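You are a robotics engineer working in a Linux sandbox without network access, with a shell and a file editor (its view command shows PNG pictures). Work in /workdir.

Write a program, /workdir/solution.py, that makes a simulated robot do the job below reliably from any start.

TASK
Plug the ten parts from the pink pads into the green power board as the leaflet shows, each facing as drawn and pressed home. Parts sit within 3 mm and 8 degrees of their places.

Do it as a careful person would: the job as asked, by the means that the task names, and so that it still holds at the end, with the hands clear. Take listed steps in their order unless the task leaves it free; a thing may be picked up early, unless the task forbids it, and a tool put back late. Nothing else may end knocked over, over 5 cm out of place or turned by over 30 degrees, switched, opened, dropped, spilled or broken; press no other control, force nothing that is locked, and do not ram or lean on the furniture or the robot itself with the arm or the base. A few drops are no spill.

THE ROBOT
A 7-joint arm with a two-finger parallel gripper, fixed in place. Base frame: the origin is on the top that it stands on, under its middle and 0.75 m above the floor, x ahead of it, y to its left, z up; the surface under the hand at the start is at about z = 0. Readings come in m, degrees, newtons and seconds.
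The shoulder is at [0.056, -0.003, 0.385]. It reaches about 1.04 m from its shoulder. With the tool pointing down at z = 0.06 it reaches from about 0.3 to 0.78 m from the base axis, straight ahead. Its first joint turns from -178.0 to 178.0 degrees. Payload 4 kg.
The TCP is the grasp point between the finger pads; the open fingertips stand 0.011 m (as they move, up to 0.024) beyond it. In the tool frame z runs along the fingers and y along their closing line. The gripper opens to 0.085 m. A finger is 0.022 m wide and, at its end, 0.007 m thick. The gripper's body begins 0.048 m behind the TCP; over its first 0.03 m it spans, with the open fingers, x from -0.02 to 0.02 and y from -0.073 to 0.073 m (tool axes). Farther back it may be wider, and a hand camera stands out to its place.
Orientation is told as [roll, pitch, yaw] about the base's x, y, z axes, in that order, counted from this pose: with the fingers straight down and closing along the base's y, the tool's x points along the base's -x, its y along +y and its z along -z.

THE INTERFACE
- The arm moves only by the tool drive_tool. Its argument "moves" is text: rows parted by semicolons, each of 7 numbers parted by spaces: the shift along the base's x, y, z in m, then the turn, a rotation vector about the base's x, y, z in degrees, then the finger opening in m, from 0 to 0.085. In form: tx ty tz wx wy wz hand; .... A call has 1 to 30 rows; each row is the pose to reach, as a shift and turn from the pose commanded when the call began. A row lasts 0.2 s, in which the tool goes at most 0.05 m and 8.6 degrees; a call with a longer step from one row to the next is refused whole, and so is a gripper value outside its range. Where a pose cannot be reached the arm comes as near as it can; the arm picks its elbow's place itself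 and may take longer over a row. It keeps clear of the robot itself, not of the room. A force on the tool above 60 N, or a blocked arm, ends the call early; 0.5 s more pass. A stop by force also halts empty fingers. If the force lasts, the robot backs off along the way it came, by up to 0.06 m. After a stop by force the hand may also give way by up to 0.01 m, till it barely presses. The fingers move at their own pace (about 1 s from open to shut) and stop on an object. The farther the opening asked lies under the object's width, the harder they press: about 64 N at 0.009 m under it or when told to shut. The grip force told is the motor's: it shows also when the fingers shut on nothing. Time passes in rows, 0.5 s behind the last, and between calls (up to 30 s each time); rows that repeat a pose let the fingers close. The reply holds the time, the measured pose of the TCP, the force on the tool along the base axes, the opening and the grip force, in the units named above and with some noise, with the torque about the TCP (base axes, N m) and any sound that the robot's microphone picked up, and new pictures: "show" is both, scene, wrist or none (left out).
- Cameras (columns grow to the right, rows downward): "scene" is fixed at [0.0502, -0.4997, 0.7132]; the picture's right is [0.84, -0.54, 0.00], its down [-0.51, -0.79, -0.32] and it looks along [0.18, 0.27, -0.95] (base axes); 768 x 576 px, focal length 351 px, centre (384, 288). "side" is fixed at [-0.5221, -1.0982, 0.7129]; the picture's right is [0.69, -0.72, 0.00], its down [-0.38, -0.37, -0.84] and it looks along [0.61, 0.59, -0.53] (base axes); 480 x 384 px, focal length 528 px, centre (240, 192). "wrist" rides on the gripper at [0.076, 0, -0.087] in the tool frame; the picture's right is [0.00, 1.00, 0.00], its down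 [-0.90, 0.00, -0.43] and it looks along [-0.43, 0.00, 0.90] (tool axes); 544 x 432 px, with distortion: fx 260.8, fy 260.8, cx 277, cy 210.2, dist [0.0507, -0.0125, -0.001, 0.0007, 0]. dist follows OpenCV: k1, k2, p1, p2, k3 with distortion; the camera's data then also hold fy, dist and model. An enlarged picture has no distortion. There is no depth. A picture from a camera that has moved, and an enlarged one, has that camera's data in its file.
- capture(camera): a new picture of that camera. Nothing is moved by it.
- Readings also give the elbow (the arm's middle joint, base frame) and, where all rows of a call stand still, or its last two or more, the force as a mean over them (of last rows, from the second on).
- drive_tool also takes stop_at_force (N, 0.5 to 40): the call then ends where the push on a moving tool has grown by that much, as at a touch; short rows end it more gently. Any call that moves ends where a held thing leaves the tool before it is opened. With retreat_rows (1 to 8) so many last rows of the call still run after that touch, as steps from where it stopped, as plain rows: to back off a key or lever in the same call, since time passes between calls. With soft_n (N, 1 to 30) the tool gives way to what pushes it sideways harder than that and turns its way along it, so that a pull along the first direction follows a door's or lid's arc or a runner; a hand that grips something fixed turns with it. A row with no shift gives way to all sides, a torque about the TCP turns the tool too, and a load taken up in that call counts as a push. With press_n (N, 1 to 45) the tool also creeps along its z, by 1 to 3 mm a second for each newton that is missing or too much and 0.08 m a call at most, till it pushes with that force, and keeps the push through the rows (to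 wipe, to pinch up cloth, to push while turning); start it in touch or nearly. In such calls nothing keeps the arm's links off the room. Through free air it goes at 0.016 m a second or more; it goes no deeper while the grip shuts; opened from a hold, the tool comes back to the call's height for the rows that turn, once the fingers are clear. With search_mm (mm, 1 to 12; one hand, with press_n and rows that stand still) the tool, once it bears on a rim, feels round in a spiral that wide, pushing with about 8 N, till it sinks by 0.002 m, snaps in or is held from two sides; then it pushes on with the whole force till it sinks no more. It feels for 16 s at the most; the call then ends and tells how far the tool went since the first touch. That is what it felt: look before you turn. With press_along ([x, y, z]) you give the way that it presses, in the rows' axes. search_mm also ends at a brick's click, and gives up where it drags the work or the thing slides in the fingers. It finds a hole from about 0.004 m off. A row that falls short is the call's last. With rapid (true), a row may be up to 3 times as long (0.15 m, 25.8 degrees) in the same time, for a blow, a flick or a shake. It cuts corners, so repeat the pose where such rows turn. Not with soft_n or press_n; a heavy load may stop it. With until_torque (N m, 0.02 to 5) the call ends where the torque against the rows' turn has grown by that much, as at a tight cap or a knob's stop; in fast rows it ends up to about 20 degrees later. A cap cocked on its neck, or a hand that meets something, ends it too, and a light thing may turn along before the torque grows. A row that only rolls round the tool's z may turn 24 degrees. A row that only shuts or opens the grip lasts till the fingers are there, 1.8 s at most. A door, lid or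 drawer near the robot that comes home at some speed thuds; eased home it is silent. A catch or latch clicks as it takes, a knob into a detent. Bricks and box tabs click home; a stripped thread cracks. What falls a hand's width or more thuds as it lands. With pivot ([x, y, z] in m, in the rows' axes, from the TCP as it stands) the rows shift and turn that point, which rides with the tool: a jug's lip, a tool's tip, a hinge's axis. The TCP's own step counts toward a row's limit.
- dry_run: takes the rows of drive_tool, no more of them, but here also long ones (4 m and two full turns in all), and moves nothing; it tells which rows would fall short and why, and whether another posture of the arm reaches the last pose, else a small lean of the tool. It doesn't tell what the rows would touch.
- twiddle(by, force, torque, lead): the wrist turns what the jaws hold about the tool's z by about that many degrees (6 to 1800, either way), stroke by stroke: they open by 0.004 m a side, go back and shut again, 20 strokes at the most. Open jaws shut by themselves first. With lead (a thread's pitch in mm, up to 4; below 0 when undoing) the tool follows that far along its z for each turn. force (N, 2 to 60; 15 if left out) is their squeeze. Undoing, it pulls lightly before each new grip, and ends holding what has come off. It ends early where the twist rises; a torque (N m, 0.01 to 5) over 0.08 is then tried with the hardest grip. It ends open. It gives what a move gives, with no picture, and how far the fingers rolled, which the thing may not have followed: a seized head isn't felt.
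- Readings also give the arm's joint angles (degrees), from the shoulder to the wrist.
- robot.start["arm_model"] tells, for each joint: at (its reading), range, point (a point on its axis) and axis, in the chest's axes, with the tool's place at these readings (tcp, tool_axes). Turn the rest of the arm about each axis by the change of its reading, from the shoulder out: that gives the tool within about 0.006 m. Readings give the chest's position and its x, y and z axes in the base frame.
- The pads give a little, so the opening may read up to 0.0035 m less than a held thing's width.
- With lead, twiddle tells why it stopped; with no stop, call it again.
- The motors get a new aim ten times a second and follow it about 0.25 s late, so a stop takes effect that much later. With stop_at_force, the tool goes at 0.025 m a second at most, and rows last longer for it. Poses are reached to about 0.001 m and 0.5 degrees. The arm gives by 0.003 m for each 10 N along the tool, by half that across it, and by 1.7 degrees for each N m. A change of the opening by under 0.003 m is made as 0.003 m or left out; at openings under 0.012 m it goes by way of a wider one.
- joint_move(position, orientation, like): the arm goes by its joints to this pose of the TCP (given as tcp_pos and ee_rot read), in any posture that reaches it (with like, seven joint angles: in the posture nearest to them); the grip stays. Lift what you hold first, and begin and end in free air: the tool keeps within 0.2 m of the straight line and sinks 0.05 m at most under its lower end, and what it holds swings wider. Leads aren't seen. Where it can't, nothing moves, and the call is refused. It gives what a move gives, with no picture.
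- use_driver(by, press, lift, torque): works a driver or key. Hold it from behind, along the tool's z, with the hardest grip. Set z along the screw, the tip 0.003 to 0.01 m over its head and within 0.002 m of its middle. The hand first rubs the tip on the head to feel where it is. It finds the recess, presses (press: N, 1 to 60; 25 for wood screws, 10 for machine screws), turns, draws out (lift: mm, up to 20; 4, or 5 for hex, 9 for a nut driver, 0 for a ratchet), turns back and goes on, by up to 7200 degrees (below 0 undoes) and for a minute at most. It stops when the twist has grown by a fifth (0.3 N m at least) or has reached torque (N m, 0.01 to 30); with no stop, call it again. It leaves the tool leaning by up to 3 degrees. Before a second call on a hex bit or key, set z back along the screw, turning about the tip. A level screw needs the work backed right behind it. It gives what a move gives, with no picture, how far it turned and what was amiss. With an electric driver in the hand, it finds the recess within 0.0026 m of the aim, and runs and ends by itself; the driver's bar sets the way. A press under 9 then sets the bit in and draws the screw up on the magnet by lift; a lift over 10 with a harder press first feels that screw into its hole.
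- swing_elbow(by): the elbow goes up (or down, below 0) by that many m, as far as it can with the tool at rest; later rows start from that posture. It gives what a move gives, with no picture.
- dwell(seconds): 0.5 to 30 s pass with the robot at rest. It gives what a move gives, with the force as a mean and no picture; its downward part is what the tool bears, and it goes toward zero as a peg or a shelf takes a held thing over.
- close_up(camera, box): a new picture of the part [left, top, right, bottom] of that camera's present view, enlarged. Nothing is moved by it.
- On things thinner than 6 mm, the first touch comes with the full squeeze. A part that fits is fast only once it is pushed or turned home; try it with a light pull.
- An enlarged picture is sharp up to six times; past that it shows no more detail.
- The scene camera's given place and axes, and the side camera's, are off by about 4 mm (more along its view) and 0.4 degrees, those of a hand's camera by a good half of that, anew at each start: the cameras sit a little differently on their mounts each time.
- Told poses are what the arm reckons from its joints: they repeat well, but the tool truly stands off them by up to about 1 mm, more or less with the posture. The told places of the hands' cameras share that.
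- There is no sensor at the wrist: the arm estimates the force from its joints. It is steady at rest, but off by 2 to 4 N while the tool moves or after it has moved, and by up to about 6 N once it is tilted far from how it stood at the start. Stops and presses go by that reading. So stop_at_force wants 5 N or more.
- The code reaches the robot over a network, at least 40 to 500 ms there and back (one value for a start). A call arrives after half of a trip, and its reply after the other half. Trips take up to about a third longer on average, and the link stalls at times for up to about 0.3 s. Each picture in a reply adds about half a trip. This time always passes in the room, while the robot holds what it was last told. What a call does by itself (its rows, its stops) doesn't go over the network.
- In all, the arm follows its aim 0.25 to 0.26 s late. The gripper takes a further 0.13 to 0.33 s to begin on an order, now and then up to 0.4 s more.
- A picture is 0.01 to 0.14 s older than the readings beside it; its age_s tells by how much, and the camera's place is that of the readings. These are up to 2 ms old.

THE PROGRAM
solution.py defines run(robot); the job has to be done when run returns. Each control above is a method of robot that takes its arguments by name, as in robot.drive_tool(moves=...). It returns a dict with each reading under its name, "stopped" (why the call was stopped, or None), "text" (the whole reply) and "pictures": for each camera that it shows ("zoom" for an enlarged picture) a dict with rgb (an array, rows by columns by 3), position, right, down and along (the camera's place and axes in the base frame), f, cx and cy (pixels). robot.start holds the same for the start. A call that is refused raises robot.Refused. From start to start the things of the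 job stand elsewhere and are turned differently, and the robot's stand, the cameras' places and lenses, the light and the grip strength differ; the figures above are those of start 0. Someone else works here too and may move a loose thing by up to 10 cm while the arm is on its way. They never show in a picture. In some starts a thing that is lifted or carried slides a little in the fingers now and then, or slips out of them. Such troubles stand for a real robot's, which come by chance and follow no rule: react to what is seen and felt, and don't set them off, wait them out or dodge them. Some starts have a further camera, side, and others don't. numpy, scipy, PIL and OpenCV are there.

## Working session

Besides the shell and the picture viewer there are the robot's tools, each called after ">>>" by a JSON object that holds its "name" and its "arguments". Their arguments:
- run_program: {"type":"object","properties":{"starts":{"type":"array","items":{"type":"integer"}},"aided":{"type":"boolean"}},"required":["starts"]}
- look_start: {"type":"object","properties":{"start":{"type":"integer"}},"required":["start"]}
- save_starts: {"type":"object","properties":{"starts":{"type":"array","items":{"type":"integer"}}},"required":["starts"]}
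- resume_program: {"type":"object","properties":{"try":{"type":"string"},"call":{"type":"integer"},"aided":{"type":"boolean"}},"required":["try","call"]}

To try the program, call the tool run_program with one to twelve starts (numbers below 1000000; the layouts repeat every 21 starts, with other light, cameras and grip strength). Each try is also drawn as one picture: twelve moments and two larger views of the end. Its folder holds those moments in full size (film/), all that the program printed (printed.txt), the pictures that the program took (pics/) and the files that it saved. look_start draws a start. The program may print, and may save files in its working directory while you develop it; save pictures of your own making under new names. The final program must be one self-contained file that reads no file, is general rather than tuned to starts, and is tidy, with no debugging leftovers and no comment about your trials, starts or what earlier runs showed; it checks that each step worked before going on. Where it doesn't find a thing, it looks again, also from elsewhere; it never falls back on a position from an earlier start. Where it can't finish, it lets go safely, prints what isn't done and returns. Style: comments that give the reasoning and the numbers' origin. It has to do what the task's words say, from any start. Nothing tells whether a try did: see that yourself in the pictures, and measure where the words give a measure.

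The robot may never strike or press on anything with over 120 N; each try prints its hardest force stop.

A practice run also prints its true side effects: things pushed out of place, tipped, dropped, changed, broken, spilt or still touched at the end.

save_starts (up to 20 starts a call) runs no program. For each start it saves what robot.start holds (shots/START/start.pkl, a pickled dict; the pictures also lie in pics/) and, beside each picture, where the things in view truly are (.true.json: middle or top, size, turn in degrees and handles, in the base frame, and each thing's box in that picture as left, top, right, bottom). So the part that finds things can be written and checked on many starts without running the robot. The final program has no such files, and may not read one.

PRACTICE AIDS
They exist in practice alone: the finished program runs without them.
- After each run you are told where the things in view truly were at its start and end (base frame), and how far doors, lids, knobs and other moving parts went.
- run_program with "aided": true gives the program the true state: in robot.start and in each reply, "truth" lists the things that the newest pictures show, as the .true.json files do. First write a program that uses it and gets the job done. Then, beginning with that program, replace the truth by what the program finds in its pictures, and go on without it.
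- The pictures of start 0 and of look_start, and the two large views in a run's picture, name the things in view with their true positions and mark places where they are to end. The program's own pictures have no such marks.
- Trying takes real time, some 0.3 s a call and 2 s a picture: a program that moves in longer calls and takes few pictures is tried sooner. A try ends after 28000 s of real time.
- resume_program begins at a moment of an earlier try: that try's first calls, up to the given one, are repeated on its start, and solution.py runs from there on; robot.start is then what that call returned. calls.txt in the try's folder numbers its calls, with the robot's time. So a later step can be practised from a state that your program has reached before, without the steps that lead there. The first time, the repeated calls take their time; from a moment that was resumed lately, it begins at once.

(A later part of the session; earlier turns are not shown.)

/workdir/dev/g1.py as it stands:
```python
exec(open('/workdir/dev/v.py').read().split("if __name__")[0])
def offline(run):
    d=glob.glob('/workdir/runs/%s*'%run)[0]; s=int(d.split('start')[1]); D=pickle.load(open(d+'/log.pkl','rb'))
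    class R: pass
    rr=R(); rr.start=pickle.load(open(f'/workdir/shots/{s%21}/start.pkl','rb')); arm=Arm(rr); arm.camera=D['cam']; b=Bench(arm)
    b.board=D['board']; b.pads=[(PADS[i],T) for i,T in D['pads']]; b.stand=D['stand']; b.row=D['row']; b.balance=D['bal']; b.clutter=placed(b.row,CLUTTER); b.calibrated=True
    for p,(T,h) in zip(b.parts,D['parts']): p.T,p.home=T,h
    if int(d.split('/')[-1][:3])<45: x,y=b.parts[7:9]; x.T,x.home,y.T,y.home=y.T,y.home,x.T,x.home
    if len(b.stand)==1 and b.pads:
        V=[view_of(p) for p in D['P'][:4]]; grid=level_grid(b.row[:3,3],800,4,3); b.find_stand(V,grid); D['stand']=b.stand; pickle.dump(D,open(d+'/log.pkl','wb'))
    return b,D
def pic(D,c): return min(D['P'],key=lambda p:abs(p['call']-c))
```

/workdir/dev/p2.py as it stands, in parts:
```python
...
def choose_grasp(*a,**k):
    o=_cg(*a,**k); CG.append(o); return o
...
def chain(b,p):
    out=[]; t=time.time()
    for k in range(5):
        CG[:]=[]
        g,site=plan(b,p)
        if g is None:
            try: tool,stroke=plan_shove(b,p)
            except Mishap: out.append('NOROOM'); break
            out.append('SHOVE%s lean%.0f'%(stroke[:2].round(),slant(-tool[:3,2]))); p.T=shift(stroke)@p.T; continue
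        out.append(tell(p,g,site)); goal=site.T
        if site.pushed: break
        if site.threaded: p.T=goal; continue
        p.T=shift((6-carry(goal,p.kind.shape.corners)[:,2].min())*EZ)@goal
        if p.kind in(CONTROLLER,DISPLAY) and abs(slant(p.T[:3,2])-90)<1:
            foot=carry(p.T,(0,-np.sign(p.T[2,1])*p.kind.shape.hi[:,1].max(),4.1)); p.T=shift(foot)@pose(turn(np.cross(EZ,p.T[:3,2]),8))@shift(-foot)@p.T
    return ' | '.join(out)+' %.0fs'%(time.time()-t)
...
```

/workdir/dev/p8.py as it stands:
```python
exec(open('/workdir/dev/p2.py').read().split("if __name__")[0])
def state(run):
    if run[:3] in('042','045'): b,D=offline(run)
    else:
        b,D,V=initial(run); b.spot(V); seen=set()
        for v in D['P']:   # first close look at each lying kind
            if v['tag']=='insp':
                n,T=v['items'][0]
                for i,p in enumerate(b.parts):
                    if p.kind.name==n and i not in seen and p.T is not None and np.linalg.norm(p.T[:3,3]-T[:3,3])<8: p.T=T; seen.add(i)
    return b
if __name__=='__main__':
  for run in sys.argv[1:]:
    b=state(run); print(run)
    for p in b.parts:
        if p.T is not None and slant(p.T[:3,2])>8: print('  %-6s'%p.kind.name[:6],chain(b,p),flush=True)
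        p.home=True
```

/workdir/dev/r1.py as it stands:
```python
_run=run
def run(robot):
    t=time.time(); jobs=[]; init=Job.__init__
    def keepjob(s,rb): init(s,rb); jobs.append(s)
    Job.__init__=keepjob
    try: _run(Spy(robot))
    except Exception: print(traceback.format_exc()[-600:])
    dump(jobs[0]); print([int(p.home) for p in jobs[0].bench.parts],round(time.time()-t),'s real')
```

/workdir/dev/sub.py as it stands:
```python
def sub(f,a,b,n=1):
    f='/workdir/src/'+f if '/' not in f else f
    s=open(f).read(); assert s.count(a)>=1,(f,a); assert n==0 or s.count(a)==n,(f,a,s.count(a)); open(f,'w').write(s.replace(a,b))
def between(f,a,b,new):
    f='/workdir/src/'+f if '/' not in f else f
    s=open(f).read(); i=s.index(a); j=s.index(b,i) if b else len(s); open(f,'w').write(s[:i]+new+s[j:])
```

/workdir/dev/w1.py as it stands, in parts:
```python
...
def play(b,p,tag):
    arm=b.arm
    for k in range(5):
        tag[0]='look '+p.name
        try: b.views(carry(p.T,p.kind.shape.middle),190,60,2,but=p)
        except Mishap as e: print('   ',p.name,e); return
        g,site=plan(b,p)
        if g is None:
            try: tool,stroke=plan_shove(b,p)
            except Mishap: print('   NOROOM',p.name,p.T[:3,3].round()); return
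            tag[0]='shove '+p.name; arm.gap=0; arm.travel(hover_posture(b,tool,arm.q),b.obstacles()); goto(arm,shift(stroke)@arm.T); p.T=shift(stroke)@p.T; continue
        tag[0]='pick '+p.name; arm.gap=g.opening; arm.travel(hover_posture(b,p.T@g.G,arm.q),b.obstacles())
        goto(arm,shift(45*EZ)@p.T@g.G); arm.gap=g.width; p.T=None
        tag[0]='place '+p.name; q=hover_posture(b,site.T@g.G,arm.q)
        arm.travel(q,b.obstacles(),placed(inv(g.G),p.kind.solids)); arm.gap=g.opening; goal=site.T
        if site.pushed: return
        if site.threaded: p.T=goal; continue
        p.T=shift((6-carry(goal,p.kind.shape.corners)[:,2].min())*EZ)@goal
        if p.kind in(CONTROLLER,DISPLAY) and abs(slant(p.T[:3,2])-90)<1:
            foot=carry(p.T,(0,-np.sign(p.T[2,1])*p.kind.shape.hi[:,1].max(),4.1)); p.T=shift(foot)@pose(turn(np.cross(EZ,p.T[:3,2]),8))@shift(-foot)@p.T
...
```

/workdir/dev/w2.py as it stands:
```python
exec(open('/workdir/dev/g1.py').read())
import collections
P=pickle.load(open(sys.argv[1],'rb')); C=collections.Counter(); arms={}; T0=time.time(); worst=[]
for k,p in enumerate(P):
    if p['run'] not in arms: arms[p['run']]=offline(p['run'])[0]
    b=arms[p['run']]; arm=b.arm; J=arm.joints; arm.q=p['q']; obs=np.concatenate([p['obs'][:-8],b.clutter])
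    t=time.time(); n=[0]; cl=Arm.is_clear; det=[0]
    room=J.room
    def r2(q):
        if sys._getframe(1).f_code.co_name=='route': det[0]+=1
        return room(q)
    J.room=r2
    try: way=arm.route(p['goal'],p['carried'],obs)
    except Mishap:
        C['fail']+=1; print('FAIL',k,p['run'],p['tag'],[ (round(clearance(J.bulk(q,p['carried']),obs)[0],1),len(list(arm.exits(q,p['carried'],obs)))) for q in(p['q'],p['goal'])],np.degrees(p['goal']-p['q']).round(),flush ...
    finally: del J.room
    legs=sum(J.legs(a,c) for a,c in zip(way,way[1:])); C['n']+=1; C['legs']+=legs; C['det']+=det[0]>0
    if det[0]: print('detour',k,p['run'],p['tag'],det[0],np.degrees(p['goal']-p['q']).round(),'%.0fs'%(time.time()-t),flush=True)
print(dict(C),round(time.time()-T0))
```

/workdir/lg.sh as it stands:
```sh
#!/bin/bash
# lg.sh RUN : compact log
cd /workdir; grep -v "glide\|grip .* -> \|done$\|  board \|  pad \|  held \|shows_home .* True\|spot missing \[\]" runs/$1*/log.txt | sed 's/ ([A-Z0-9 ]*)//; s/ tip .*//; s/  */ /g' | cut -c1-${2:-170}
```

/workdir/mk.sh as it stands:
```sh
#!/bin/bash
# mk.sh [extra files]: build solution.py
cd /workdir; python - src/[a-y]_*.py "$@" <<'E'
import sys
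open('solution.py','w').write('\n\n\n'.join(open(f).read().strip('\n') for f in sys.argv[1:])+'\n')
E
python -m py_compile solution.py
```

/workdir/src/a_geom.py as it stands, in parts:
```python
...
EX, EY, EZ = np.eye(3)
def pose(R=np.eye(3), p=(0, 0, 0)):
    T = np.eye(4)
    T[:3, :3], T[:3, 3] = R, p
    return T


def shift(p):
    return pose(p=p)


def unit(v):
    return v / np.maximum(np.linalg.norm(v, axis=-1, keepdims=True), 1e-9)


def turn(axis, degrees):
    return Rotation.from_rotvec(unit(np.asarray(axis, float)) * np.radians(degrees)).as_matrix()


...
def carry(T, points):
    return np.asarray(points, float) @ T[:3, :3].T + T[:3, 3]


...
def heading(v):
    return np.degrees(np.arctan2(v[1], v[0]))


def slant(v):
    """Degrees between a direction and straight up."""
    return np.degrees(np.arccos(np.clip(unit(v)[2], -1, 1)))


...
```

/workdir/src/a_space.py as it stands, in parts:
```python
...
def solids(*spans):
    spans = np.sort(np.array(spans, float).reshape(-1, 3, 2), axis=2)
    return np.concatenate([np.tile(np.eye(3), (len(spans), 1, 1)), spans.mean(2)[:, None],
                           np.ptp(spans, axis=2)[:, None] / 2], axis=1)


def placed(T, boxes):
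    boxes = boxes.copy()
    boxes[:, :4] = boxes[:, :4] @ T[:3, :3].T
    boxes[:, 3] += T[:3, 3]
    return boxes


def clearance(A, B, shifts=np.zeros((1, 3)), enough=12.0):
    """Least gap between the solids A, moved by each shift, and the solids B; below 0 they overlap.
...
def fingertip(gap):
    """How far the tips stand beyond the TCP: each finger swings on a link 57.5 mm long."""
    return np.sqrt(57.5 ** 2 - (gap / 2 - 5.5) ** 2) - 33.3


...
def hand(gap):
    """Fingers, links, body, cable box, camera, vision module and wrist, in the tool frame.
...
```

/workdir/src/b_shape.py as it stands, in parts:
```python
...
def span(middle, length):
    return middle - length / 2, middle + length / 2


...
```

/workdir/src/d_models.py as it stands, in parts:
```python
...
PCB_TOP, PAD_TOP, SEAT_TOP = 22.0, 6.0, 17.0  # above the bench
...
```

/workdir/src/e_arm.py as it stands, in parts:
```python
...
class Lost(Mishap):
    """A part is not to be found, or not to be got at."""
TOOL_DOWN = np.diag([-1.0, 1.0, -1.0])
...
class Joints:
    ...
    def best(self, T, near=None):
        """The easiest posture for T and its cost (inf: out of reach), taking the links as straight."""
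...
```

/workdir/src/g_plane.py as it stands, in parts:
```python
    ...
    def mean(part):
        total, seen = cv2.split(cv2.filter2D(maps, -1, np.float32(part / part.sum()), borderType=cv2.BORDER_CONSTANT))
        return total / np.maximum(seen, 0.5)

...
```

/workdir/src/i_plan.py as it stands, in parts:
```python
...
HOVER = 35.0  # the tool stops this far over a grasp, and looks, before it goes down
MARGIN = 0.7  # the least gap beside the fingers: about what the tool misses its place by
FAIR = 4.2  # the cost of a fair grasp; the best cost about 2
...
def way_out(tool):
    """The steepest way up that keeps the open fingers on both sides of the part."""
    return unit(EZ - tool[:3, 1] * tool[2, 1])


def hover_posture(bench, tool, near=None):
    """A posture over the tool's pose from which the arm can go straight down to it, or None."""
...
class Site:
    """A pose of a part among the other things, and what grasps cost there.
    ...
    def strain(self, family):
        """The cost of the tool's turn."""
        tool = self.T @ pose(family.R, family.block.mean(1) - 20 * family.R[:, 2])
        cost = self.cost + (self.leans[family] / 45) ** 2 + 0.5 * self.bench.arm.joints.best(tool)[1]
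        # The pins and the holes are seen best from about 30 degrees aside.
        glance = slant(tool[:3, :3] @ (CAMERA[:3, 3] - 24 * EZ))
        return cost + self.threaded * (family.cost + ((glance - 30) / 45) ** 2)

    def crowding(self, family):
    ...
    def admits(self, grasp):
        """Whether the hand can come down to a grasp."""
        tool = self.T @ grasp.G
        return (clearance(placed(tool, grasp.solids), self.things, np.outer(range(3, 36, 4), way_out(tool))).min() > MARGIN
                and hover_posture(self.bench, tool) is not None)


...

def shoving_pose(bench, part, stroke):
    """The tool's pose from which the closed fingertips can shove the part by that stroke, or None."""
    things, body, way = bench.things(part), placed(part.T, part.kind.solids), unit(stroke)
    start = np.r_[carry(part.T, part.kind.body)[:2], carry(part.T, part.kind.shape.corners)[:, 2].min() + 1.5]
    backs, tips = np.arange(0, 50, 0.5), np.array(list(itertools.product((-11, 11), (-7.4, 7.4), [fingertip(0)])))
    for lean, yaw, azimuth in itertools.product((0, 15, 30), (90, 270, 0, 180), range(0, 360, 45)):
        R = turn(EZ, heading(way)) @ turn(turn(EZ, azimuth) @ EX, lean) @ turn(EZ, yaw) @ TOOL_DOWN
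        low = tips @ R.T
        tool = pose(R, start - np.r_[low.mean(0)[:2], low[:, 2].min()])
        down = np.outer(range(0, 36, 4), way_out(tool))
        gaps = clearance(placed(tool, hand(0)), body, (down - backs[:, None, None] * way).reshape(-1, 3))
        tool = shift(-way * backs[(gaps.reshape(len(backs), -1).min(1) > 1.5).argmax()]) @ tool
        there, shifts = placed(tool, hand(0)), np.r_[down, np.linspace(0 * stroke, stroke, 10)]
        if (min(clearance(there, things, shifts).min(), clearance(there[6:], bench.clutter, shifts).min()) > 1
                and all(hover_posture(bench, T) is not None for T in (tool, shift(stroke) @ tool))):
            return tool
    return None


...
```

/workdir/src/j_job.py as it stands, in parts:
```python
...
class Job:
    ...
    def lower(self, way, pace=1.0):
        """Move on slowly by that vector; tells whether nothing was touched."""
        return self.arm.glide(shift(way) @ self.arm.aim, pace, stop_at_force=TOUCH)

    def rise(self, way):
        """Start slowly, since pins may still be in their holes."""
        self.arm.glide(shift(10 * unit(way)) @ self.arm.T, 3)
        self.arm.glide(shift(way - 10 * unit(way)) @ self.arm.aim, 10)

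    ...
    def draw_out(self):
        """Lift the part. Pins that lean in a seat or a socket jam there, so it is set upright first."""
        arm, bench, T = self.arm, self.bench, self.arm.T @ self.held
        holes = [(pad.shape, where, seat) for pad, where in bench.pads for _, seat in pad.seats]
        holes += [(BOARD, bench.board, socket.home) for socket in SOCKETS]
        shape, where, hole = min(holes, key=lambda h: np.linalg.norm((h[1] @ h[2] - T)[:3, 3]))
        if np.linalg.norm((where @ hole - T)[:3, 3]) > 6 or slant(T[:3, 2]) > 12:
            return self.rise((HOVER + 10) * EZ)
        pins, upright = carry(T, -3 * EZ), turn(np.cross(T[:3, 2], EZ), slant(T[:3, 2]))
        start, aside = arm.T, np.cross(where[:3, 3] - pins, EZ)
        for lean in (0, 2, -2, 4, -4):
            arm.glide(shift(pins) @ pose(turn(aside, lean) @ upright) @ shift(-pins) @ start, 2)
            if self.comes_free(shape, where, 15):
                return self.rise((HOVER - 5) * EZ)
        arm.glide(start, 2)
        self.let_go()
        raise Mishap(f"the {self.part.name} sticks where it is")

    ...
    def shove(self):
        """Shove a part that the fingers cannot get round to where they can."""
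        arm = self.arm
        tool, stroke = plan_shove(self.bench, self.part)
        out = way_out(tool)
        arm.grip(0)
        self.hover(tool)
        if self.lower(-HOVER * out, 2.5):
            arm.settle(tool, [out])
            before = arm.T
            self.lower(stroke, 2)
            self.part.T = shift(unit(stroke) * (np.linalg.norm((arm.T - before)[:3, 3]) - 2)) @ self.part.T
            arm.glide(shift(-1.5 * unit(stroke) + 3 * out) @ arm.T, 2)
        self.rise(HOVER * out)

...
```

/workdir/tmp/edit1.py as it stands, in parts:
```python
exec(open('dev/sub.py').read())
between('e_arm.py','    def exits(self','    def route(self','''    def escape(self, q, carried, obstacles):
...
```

```bash
cd /workdir && cat > tmp/edit2.py <<'E'
exec(open('dev/sub.py').read())
between('i_plan.py','def shoving_pose(',None,'''def floor_under(part):
    """The height of what a part lies on. That is known better than the part's own height, which is good to 1 mm."""
    lowest = carry(part.T, part.kind.shape.corners)[:, 2].min()
    return min((0, PAD_TOP, SEAT_TOP, PCB_TOP), key=lambda level: abs(level - lowest)), lowest


def shoving_pose(bench, part, T, stroke):
    """For a part in the pose T: where the closed fingertips start to shove it, and their free run up to it. Or None."""
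    things, body, way = bench.things(part), placed(T, part.kind.solids), unit(stroke)
    start = np.r_[carry(T, part.kind.body)[:2], carry(T, part.kind.shape.corners)[:, 2].min() + 1.5]
    tip = np.array(list(itertools.product(np.linspace(-11, 11, 12), np.linspace(-7.4, 7.4, 8), [fingertip(0)])))
    backs = np.arange(0, 50, 0.5)
    for lean, yaw, azimuth in itertools.product((0, 15, 30), (90, 270, 0, 180), range(0, 360, 45)):
        R = turn(EZ, heading(way)) @ turn(turn(EZ, azimuth) @ EX, lean) @ turn(EZ, yaw) @ TOOL_DOWN
        low = tip @ R.T
        low = low[low[:, 2] < low[:, 2].min() + 1]  # this much of the tips is aimed at the part's middle
        tool = pose(R, start - np.r_[low.mean(0)[:2], low[:, 2].min()])
        there, down = placed(tool, hand(0)), np.outer(range(0, 36, 4), way_out(tool))
        gaps = clearance(there, body, (down - backs[:, None, None] * way).reshape(-1, 3)).reshape(len(backs), -1)
        back = backs[(gaps.min(1) > 1.5).argmax()]
        # They have to meet its body, not just its pins, even if they come out 1.5 mm too high.
        run = back - backs[clearance(there, body[:-1], 1.5 * EZ - backs[:, None] * way) < 0].max(initial=-np.inf)
        if not 0 < run < 12:
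            continue
        shifts = np.r_[down, np.linspace(0 * way, stroke + run * way, 12)] - back * way
        if (min(clearance(there, things, shifts).min(), clearance(there[6:], bench.clutter, shifts).min()) > 1
                and all(hover_posture(bench, shift(step) @ tool) is not None for step in shifts[[0, -1]])):
            return shift(-back * way) @ tool, run
    return None


def plan_shove(bench, part):
    """How to shove a part that is hemmed in to where it can be grasped: the tool's pose, its free run and the stroke."""
    # The part's height is measured to 1 mm only; that of what it lies on is known.
    lowest = carry(part.T, part.kind.shape.corners)[:, 2].min()
    floor = min((0, PAD_TOP, SEAT_TOP, PCB_TOP), key=lambda level: abs(level - lowest))
    T = shift(np.clip(floor - lowest, -2, 2) * EZ) @ part.T
    things, body, middle = bench.things(part), placed(T, part.kind.solids), carry(T, part.kind.body)
    footing = np.array([(*(middle[:2] + corner), floor - 1.5) for corner in itertools.product((-5, 5), repeat=2)])
    options = []
    for azimuth, length in itertools.product(range(0, 360, 15), (15, 25, 35)):
        stroke = turn(EZ, azimuth) @ (length * EX)
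        gaps = clearance(body, things, np.linspace(0 * stroke, stroke, 12) + 1.5 * EZ)
        # The part must neither run into anything nor fall off what it lies on.
        if gaps.min() < min(gaps[0], 0.5) - 0.1 or clearance(solids([span(0, 1)] * 3), things, footing + stroke).max() > 0:
            continue
        # It turns on the way by an amount that is not known, so it should have room at any turn.
        ends = [Site(bench, part, shift(middle + stroke) @ pose(turn(EZ, yaw)) @ shift(-middle) @ T) for yaw in (-25, 0, 25)]
        options.append((sum(min(choose_grasp(end, [end])[0], 20) for end in ends), stroke))
    for _, stroke in sorted(options, key=lambda option: option[0]):
        start = shoving_pose(bench, part, T, stroke)
        if start is not None:
            return *start, stroke
    raise Lost(f"the fingers find no room at the {part.name}")
''')
between('i_plan.py','def floor_under(','def shoving_pose(','')
sub('j_job.py','tool, stroke = plan_shove','tool, run, stroke = plan_shove')
sub('j_job.py','''            self.lower(stroke, 2)
            self.part.T = shift(unit(stroke) * (np.linalg.norm((arm.T - before)[:3, 3]) - 2)) @ self.part.T''','''            self.lower(stroke + run * unit(stroke), 2)
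            self.part.T = shift(unit(stroke) * max(np.linalg.norm((arm.T - before)[:3, 3]) - run, 0)) @ self.part.T''')
sub('i_plan.py','''        cost = self.cost + (self.leans[family] / 45) ** 2 + 0.5 * self.bench.arm.joints.best(tool)[1]
''','''        cost = self.cost + (self.leans[family] / 45) ** 2 + 0.5 * self.bench.arm.joints.best(tool)[1]
        # The leaflet's place is known least well, so the hand had better keep 20 mm off it, also as it rises.
        gaps = clearance(placed(tool, hand(family.width)), self.bench.stand, np.outer((0, LIFT), EZ), 20)
        cost += 1.5 * (1 - max(gaps.min(), 0) / 20) ** 2
''')
sub('i_plan.py','''MARGIN = 0.7''','''LIFT = 45.0  # and rises this far with a part that it has picked
MARGIN = 0.7''')
sub('i_plan.py','''        """Whether the hand can come down to a grasp."""
        tool = self.T @ grasp.G
        return (clearance(placed(tool, grasp.solids), self.things, np.outer(range(3, 36, 4), way_out(tool))).min() > MARGIN
                and hover_posture(self.bench, tool) is not None)''','''        """Whether the hand can come down to a grasp, and rise from there."""
        tool = self.T @ grasp.G
        there = placed(tool, grasp.solids)
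        return (clearance(there, self.things, np.outer(np.arange(3, HOVER + 1, 4), way_out(tool))).min() > MARGIN
                and clearance(there, self.bench.stand, np.outer(np.arange(0, LIFT + 1, 5), EZ)).min() > 2
                and hover_posture(self.bench, tool) is not None)''')
sub('j_job.py','return self.rise((HOVER + 10) * EZ)','return self.rise(LIFT * EZ)')
sub('j_job.py','return self.rise((HOVER - 5) * EZ)','return self.rise((LIFT - 15) * EZ)')
sub('/workdir/dev/p2.py','tool,stroke=plan_shove','tool,run,stroke=plan_shove')
sub('/workdir/dev/p2.py',"'SHOVE%s lean%.0f'%(stroke[:2].round(),slant(-tool[:3,2]))","'SHOVE%s run%.0f lean%.0f'%(stroke[:2].round(),run,slant(-tool[:3,2]))")
sub('/workdir/dev/w1.py','tool,stroke=plan_shove','tool,run,stroke=plan_shove')
E
python tmp/edit2.py; sed -n 1,30p /dev/null; (timeout 560 python dev/p8.py 042_start213 042_start214 042_start215 042_start216 042_start218 042_start219 042_start220 042_start221 046_start236 046_start228 > tmp/a.txt 2>&1 &  timeout 560 python dev/p8.py 045_start222 045_start223 045_start224 045_start225 045_start227 045_start229 045_start240 046_start238 046_start244 038_start0 > tmp/b.txt 2>&1; wait); cat tmp/a.txt tmp/b.txt | cut -c1-190
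```

```text
042_start213
  displa t15 DIR c2.3 b5.6 ax0 5/10 1s
  relay  t90 two c1.8 b9.3 ax0 1/1 z6 | t90 DIR c4.8 b6.9 ax0 50/40 19s
  blue f t100 two c4.6 b3.2 ax0 20/1 z6 | t86 SEAT c7.4 b2.8 ax0 61/25 | t0 DIR c2.6 b9.3 ax0 0/0 19s
  termin t90 DIR c7.1 b3.9 ax0 60/30 5s
042_start214
  relay  t106 two c2.6 b6.6 ax0 9/25 z6 | t90 DIR c5.2 b6.7 ax0 60/30 28s
  blue f t87 two c7.1 b2.7 ax0 28/29 z6 | t86 SEAT c7.3 b2.7 ax0 46/40 | t0 DIR c3.3 b7.5 ax0 5/5 20s
  termin t90 two c1.7 b6.6 ax2 0/0 z6 | t90 DIR c5.3 b6.8 ax0 60/30 15s
042_start215
  relay  t91 two c2.1 b9.3 ax0 1/1 z6 | t90 DIR c4.9 b6.0 ax0 50/40 22s
  blue f SHOVE[ 9. 34.] run10 lean30 | t87 two c4.4 b3.3 ax0 2/1 z6 | t86 SEAT c7.4 b2.8 ax0 61/25 | t0 DIR c2.6 b9.3 ax0 0/0 31s
  termin t90 two c1.7 b6.6 ax2 0/0 z6 | t90 DIR c4.9 b6.0 ax0 50/40 10s
042_start216
  displa t13 DIR c2.2 b6.0 ax0 13/0 1s
  driver t8 DIR c2.5 b8.9 ax1 9/5 3s
  radio  t88 DIR c13.0 b4.9 ax1 54/40 13s
  relay  t91 two c2.4 b8.1 ax0 11/10 z6 | t90 DIR c4.9 b6.0 ax0 50/40 20s
  blue f t87 two c4.6 b3.6 ax0 2/1 z6 | t86 SEAT c7.2 b2.7 ax0 46/40 | t0 DIR c2.6 b9.3 ax0 0/0 21s
  termin t91 DIR c6.6 b5.7 ax0 56/35 1s
042_start218
  driver t101 two c5.8 b4.5 ax0 51/50 z6 | t0 DIR c2.0 b9.9 ax1 0/0 26s
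  relay  t90 two c1.9 b9.3 ax0 1/1 z6 | t90 DIR c5.3 b6.8 ax0 60/30 28s
  blue f t86 two c4.4 b3.4 ax0 2/1 z6 | t86 SEAT c7.2 b2.7 ax0 46/40 | t0 DIR c2.6 b9.3 ax0 0/0 20s
  termin t90 two c2.2 b7.4 ax0 10/10 z6 | t90 DIR c5.3 b6.8 ax0 60/30 15s
042_start219
042_start220
  relay  t91 DIR c5.6 b6.0 ax0 56/35 1s
  blue f t118 two c6.5 b2.4 ax0 28/4 z6 | t86 SEAT c7.7 b2.7 ax0 61/25 | t0 DIR c2.6 b9.3 ax0 0/0 21s
  termin t90 two c1.8 b8.7 ax0 0/0 z6 | t90 DIR c4.9 b6.0 ax0 50/40 11s
042_start221
  relay  t91 DIR c7.0 b4.4 ax0 61/30 6s
  blue f t88 two c8.2 b1.9 ax0 37/39 z6 | t86 SEAT c7.2 b2.7 ax0 46/40 | t0 DIR c2.6 b9.3 ax0 0/0 16s
  termin t90 two c3.1 b6.3 ax0 25/25 z6 | t90 DIR c4.9 b6.0 ax0 50/40 15s
046_start236
  relay  t91 two c1.8 b5.9 ax2 4/4 z6 | t90 DIR c5.3 b7.0 ax0 55/35 21s
  blue f SHOVE[ 0. 25.] run2 lean15 | t87 two c4.9 b3.6 ax0 2/1 z6 | t86 SEAT c7.4 b2.8 ax0 61/25 | t0 DIR c2.6 b9.3 ax0 0/0 25s
  termin t90 two c1.7 b6.6 ax2 0/0 z6 | t90 DIR c4.9 b6.6 ax0 50/40 10s
046_start228
  relay  t98 two c1.9 b9.0 ax0 8/1 z6 | t90 DIR c5.1 b6.0 ax0 50/40 16s
  blue f SHOVE[-13.   7.] run2 lean15 | t87 two c4.4 b3.6 ax0 2/1 z6 | t86 SEAT c7.2 b2.7 ax0 46/40 | t0 DIR c2.6 b9.3 ax0 0/0 21s
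  termin t126 two c3.5 b6.0 ax0 17/45 z6 | t90 DIR c5.3 b6.8 ax0 60/30 12s
045_start222
  relay  t90 DIR c5.0 b6.0 ax0 45/45 2s
  blue f t87 SEAT c7.2 b2.7 ax0 47/40 | t0 DIR c2.6 b9.3 ax0 0/0 10s
  termin t98 two c2.0 b7.9 ax0 3/5 z6 | t90 DIR c4.9 b6.3 ax0 50/40 12s
045_start223
  relay  t101 two c1.8 b6.1 ax2 13/6 z6 | t90 DIR c5.2 b6.8 ax0 60/30 22s
  blue f t118 two c7.8 b3.9 ax0 22/54 z14 | t86 two c3.9 b3.6 ax0 1/1 z6 | t86 SEAT c7.2 b2.7 ax0 46/40 | t0 DIR c2.6 b9.3 ax0 0/0 51s
  termin t98 two c2.8 b6.3 ax0 17/25 z6 | t90 DIR c5.3 b6.8 ax0 60/30 17s
045_start224
  relay  t91 two c1.7 b6.0 ax2 1/1 z6 | t90 DIR c5.2 b6.8 ax0 60/30 20s
  blue f t127 two c7.4 b3.7 ax0 8/49 z14 | t86 two c3.9 b3.6 ax0 1/1 z6 | t86 SEAT c7.2 b2.7 ax0 46/40 | t0 DIR c2.6 b9.3 ax0 0/0 36s
  termin t109 two c5.5 b6.3 ax0 42/60 z6 | t90 DIR c6.6 b5.4 ax0 45/45 31s
045_start225
  displa t15 DIR c4.1 b5.1 ax1 16/5 1s
  relay  t98 two c2.5 b8.3 ax0 18/10 z6 | t90 DIR c4.9 b6.0 ax0 50/40 20s
  blue f t87 SEAT c6.8 b3.0 ax0 42/45 | t0 DIR c2.6 b9.3 ax0 0/0 10s
  termin t90 two c3.7 b6.6 ax2 40/30 z6 | t90 DIR c5.4 b10.9 ax1 60/30 21s
045_start227
  displa t32 DIR c3.8 b5.8 ax1 15/20 1s
  relay  t91 two c3.1 b5.1 ax0 1/1 z6 | t90 DIR c4.9 b6.0 ax0 50/40 30s
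  blue f t92 two c6.4 b3.3 ax2 5/25 z14 | t86 SEAT c7.2 b2.7 ax0 46/40 | t0 DIR c2.6 b9.3 ax0 0/0 21s
  termin t90 two c2.3 b6.6 ax2 0/0 z6 | t90 DIR c5.3 b6.8 ax0 60/30 16s
045_start229
  relay  t91 DIR c5.5 b6.9 ax0 51/40 1s
  blue f t87 two c4.2 b3.3 ax0 2/1 z6 | t86 SEAT c7.2 b2.7 ax0 46/40 | t0 DIR c2.6 b9.3 ax0 0/0 22s
  termin t90 two c1.9 b6.1 ax2 14/5 z6 | t90 DIR c5.3 b6.8 ax0 60/30 15s
045_start240
  displa t45 DIR c3.6 b6.1 ax1 30/15 1s
  relay  t90 two c1.7 b6.0 ax2 1/1 z6 | t90 DIR c5.0 b6.6 ax0 45/45 18s
  blue f t88 two c4.4 b3.1 ax0 3/1 z6 | t86 SEAT c7.2 b2.7 ax0 46/40 | t0 DIR c2.6 b9.3 ax0 0/0 17s
  termin t90 DIR c6.7 b5.7 ax0 45/45 1s
046_start238
  blue f SHOVE[ 9. 34.] run2 lean30 | t88 two c5.5 b2.6 ax0 7/9 z6 | t86 SEAT c7.3 b2.7 ax0 46/40 | t0 DIR c2.6 b9.3 ax0 0/0 26s
  termin t90 two c1.9 b6.0 ax2 1/0 z6 | t90 DIR c5.3 b6.8 ax0 60/30 11s
046_start244
  relay  t100 two c1.9 b8.7 ax0 14/5 z6 | t90 DIR c4.9 b6.0 ax0 50/40 20s
  blue f t107 two c6.9 b4.1 ax0 23/44 z14 | t86 two c3.9 b3.6 ax0 1/1 z6 | t86 SEAT c7.2 b2.7 ax0 46/40 | t0 DIR c2.6 b9.3 ax0 0/0 18s
  termin t98 two c2.8 b6.3 ax0 17/25 z6 | t90 DIR c4.9 b6.6 ax0 50/40 8s
038_start0
  relay  t55 DIR c3.3 b10.8 ax1 25/30 1s
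  blue f t106 two c5.6 b2.5 ax0 13/19 z6 | t86 SEAT c7.2 b2.7 ax0 46/40 | t0 DIR c2.6 b9.3 ax0 0/0 10s
  termin t90 two c1.7 b6.6 ax2 0/0 z6 | t90 DIR c5.3 b6.8 ax0 60/30 7s
```

```bash
cd /workdir && ./mk.sh dev/hook.py dev/r1.py && (nohup nice -n 19 sh -c 'python dev/w1.py tmp/probA.pkl 042_start213 042_start214 042_start216 046_start228 045_start227 046_start244 045_start223 045_start225 > tmp/a.txt 2>&1; python dev/w2.py tmp/probA.pkl > tmp/b.txt 2>&1' >/dev/null 2>&1 &)
```

```text
(no output)
```

>>> {"name": "run_program", "arguments": {"starts": [257,259,249,251]}}

```text
start 257: the program ran to its end; ended at 1837 s after 963 calls; force stops 0; side effects: none; picture: runs/047_start257/film.png
truly, at the start (base frame, m): power board middle [0.07, -0.418, 0.016], turned -91.0 degrees; controller module middle [0.099, -0.175, 0.018], turned -93.0 degrees; display module middle [0.09, -0.249, 0.018], turned -3.0 degrees; driver module middle [0.045, -0.162, 0.022], turned -3.0 degrees; driver module middle [0.034, -0.246, 0.022], turned -93.0 degrees; radio module middle [-0.012, -0.201, 0.03], turned -93.0 degrees; relay middle [-0.001, -0.66, 0.014], turned -131.0 degrees; relay middle [0.103, -0.668, 0.025], turned 0.0 degrees; red blade fuse middle [0.049, -0.668, 0.02], turned -90.0 degrees; blue blade fuse middle [0.065, -0.7, 0.008], turned 73.0 degrees; terminal plug middle [0.01, -0.564, 0.013], turned 86.0 degrees; relay pad middle [0.053, -0.626, 0.009], turned -90.0 degrees; lamp circuit board middle [0.225, -0.42, 0.011], turned -99.0 degrees; pliers middle [0.208, -0.583, 0.008], turned -73.0 degrees; module pad middle [0.045, -0.205, 0.011], turned -93.0 degrees; solder reel middle [0.215, -0.325, 0.011], turned -90.0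 degrees
truly, at the end (base frame, m): power board middle [0.068, -0.419, 0.016], turned -90.0 degrees; controller module middle [0.098, -0.356, 0.032], turned -90.0 degrees; display module middle [0.04, -0.357, 0.032], turned -90.0 degrees; driver module middle [0.04, -0.411, 0.035], turned -90.0 degrees; driver module middle [0.1, -0.411, 0.035], turned -90.0 degrees; radio module middle [0.111, -0.453, 0.044], turned -90.0 degrees; relay middle [0.07, -0.453, 0.039], turned -90.0 degrees; relay middle [0.028, -0.453, 0.039], turned -90.0 degrees; red blade fuse middle [0.11, -0.497, 0.034], turned -90.0 degrees; blue blade fuse middle [0.072, -0.497, 0.034], turned 90.0 degrees; terminal plug middle [0.028, -0.497, 0.035], turned -90.0 degrees; pin header offcut middle [0.176, -0.361, 0.001], turned -110.0 degrees; module pad middle [0.044, -0.205, 0.011], turned -93.0 degrees; solder reel middle [0.215, -0.325, 0.011], turned -90.0 degrees; lamp circuit board middle [0.225, -0.42, 0.011], turned -99.0 degrees; relay pad middle [0.053, -0.626, 0.009], turned -90.0 degrees
truly, parts that move: brass wool slides from 0 (shut) to 12 (open) mm: -0 at the start, -0 to -0 on the way, -0 at the end; caster ball turns from 0 (shut) to 360 (open) degrees: 0 at the start, 0 to 0 on the way, 0 at the end
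the part slipped out of the fingers; looking again
the fingers find no room at the blue fuse (15 A); looking again
All ten parts are plugged in.
[1, 1, 1, 1, 1, 1, 1, 1, 1, 1] 2719 s real

start 259: the program ran to its end; ended at 1407 s after 895 calls; force stops 0; side effects: none; picture: runs/047_start259/film.png
truly, at the start (base frame, m): power board middle [0.337, -0.287, 0.016], turned -48.0 degrees; controller module middle [0.197, -0.06, 0.018], turned -45.0 degrees; display module middle [0.25, -0.143, 0.015], turned -138.0 degrees; driver module middle [0.153, -0.092, 0.022], turned 45.0 degrees; driver module middle [0.284, -0.111, 0.014], turned 46.0 degrees; radio module middle [0.144, -0.16, 0.03], turned -45.0 degrees; relay middle [0.534, -0.341, 0.011], turned 94.0 degrees; relay middle [0.553, -0.418, 0.025], turned 45.0 degrees; red blade fuse middle [0.515, -0.457, 0.02], turned -45.0 degrees; blue blade fuse middle [0.612, -0.427, 0.002], turned -57.0 degrees; terminal plug middle [0.424, -0.455, 0.013], turned 164.0 degrees; fume extractor switch middle [0.718, 0.018, 0.149], turned to -10.0 degrees (shut -10.0, open 10.0); extractor rotor middle [0.681, 0.045, 0.074], turned to 0.0 degrees (shut 0.0, open 360.0); fume extractor middle [0.686, 0.05, 0.073], turned -45.0 degrees; brass wool middle [0.509, -0.042, 0.022], slid to -0.0 (shut 0.0, open 0.012); soldering iron middle [0.505, 0.066, 0.036], turned 45.0 degrees
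truly, at the end (base frame, m): power board middle [0.338, -0.287, 0.016], turned -47.0 degrees; controller module middle [0.318, -0.221, 0.032], turned -47.0 degrees; display module middle [0.275, -0.261, 0.032], turned -47.0 degrees; driver module middle [0.312, -0.301, 0.035], turned -48.0 degrees; driver module middle [0.356, -0.26, 0.036], turned -47.0 degrees; radio module middle [0.392, -0.284, 0.045], turned -48.0 degrees; relay middle [0.362, -0.311, 0.039], turned -48.0 degrees; relay middle [0.331, -0.34, 0.039], turned -48.0 degrees; red blade fuse middle [0.422, -0.317, 0.034], turned -47.0 degrees; blue blade fuse middle [0.394, -0.342, 0.034], turned -47.0 degrees; terminal plug middle [0.361, -0.372, 0.035], turned -47.0 degrees; lamp circuit board middle [0.456, -0.138, 0.011], turned -54.0 degrees; pliers middle [0.559, -0.265, 0.008], turned -28.0 degrees; relay pad middle [0.488, -0.425, 0.009], turned -45.0 degrees; solder reel middle [0.382, -0.078, 0.011], turned -45.0 degrees; module pad middle [0.185, -0.12, 0.011], turned -45.0 degrees
truly, parts that move: fume extractor switch turns from -10 (shut) to 10 (open) degrees: -10 at the start, -10 to -10 on the way, -10 at the end; extractor rotor turns from 0 (shut) to 360 (open) degrees: 0 at the start, 0 to 0 on the way, 0 at the end; brass wool slides from 0 (shut) to 12 (open) mm: -0 at the start, -0 to -0 on the way, -0 at the end; soldering station switch turns from -10 (shut) to 10 (open) degrees: -10 at the start, -10 to -10 on the way, -10 at the end
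All ten parts are plugged in.
[1, 1, 1, 1, 1, 1, 1, 1, 1, 1] 2080 s real

start 249: the program ran to its end; ended at 1171 s after 744 calls; force stops 0; side effects: none; picture: runs/047_start249/film.png
truly, at the start (base frame, m): power board middle [0.032, -0.408, 0.016], turned -177.0 degrees; controller module middle [0.1, -0.19, 0.018], turned -92.0 degrees; display module middle [0.093, -0.265, 0.018], turned -2.0 degrees; driver module middle [0.046, -0.179, 0.022], turned -2.0 degrees; driver module middle [0.037, -0.263, 0.022], turned -92.0 degrees; radio module middle [-0.01, -0.219, 0.03], turned -92.0 degrees; relay middle [0.07, -0.557, 0.009], turned -179.0 degrees; relay middle [0.112, -0.686, 0.025], turned -2.0 degrees; red blade fuse middle [0.058, -0.684, 0.02], turned -92.0 degrees; blue blade fuse middle [0.003, -0.673, 0.008], turned -50.0 degrees; terminal plug middle [0.009, -0.707, 0.013], turned 169.0 degrees; relay pad middle [0.064, -0.642, 0.009], turned -92.0 degrees; pin header offcut middle [0.176, -0.361, 0.001], turned -110.0 degrees; module pad middle [0.047, -0.221, 0.011], turned -92.0 degrees; lamp circuit board middle [0.225, -0.42, 0.011], turned -99.0 degrees; pliers middle [0.208, -0.583, 0.008], turned -73.0 degrees
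truly, at the end (base frame, m): power board middle [0.032, -0.408, 0.016], turned -177.0 degrees; controller module middle [0.097, -0.435, 0.032], turned -176.0 degrees; display module middle [0.092, -0.377, 0.032], turned -177.0 degrees; driver module middle [0.039, -0.38, 0.035], turned -176.0 degrees; driver module middle [0.042, -0.44, 0.035], turned -177.0 degrees; radio module middle [0.001, -0.453, 0.044], turned -177.0 degrees; relay middle [-0.001, -0.412, 0.039], turned -177.0 degrees; relay middle [-0.004, -0.37, 0.039], turned -177.0 degrees; red blade fuse middle [-0.043, -0.455, 0.034], turned -177.0 degrees; blue blade fuse middle [-0.046, -0.417, 0.034], turned -177.0 degrees; terminal plug middle [-0.048, -0.373, 0.035], turned -176.0 degrees; pin header offcut middle [0.176, -0.361, 0.001], turned -110.0 degrees; relay pad middle [0.064, -0.642, 0.009], turned -92.0 degrees; module pad middle [0.046, -0.221, 0.011], turned -92.0 degrees; lamp circuit board middle [0.225, -0.42, 0.011], turned -99.0 degrees; pliers middle [0.208, -0.583, 0.008], turned -73.0 degrees
truly, parts that move: brass wool slides from 0 (shut) to 12 (open) mm: -0 at the start, -0 to -0 on the way, -0 at the end
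All ten parts are plugged in.
[1, 1, 1, 1, 1, 1, 1, 1, 1, 1] 1723 s real

start 251: the program ran to its end; ended at 1190 s after 678 calls; force stops 0; side effects: none; picture: runs/047_start251/film.png
truly, at the start (base frame, m): power board middle [0.036, -0.422, 0.016], turned -93.0 degrees; controller module middle [0.11, -0.164, 0.018], turned -87.0 degrees; display module middle [0.11, -0.239, 0.018], turned 3.0 degrees; driver module middle [0.055, -0.158, 0.022], turned 3.0 degrees; driver module middle [0.054, -0.242, 0.022], turned -87.0 degrees; radio module middle [0.003, -0.203, 0.03], turned -87.0 degrees; relay middle [0.041, -0.576, 0.014], turned 127.0 degrees; relay middle [0.102, -0.676, 0.025], turned 5.0 degrees; red blade fuse middle [0.048, -0.681, 0.02], turned -85.0 degrees; blue blade fuse middle [0.119, -0.706, 0.008], turned 89.0 degrees; terminal plug middle [0.077, -0.565, 0.013], turned 46.0 degrees; module pad middle [0.06, -0.2, 0.011], turned -87.0 degrees
truly, at the end (base frame, m): power board middle [0.036, -0.423, 0.016], turned -93.0 degrees; controller module middle [0.07, -0.362, 0.032], turned -93.0 degrees; display module middle [0.012, -0.359, 0.032], turned -93.0 degrees; driver module middle [0.009, -0.413, 0.035], turned -93.0 degrees; driver module middle [0.069, -0.417, 0.035], turned -93.0 degrees; radio module middle [0.077, -0.459, 0.044], turned -94.0 degrees; relay middle [0.037, -0.457, 0.039], turned -93.0 degrees; relay middle [-0.005, -0.454, 0.039], turned -93.0 degrees; red blade fuse middle [0.074, -0.503, 0.034], turned 87.0 degrees; blue blade fuse middle [0.036, -0.501, 0.034], turned 87.0 degrees; terminal plug middle [-0.008, -0.498, 0.035], turned -93.0 degrees; pin header offcut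 middle [0.176, -0.361, 0.001], turned -110.0 degrees; module pad middle [0.059, -0.201, 0.011], turned -88.0 degrees; solder reel middle [0.215, -0.325, 0.011], turned -90.0 degrees; lamp circuit board middle [0.225, -0.42, 0.011], turned -99.0 degrees; relay pad middle [0.048, -0.639, 0.009], turned -85.0 degrees
truly, parts that move: brass wool slides from 0 (shut) to 12 (open) mm: -0 at the start, -0 to -0 on the way, -0 at the end
All ten parts are plugged in.
[1, 1, 1, 1, 1, 1, 1, 1, 1, 1] 1766 s real
```

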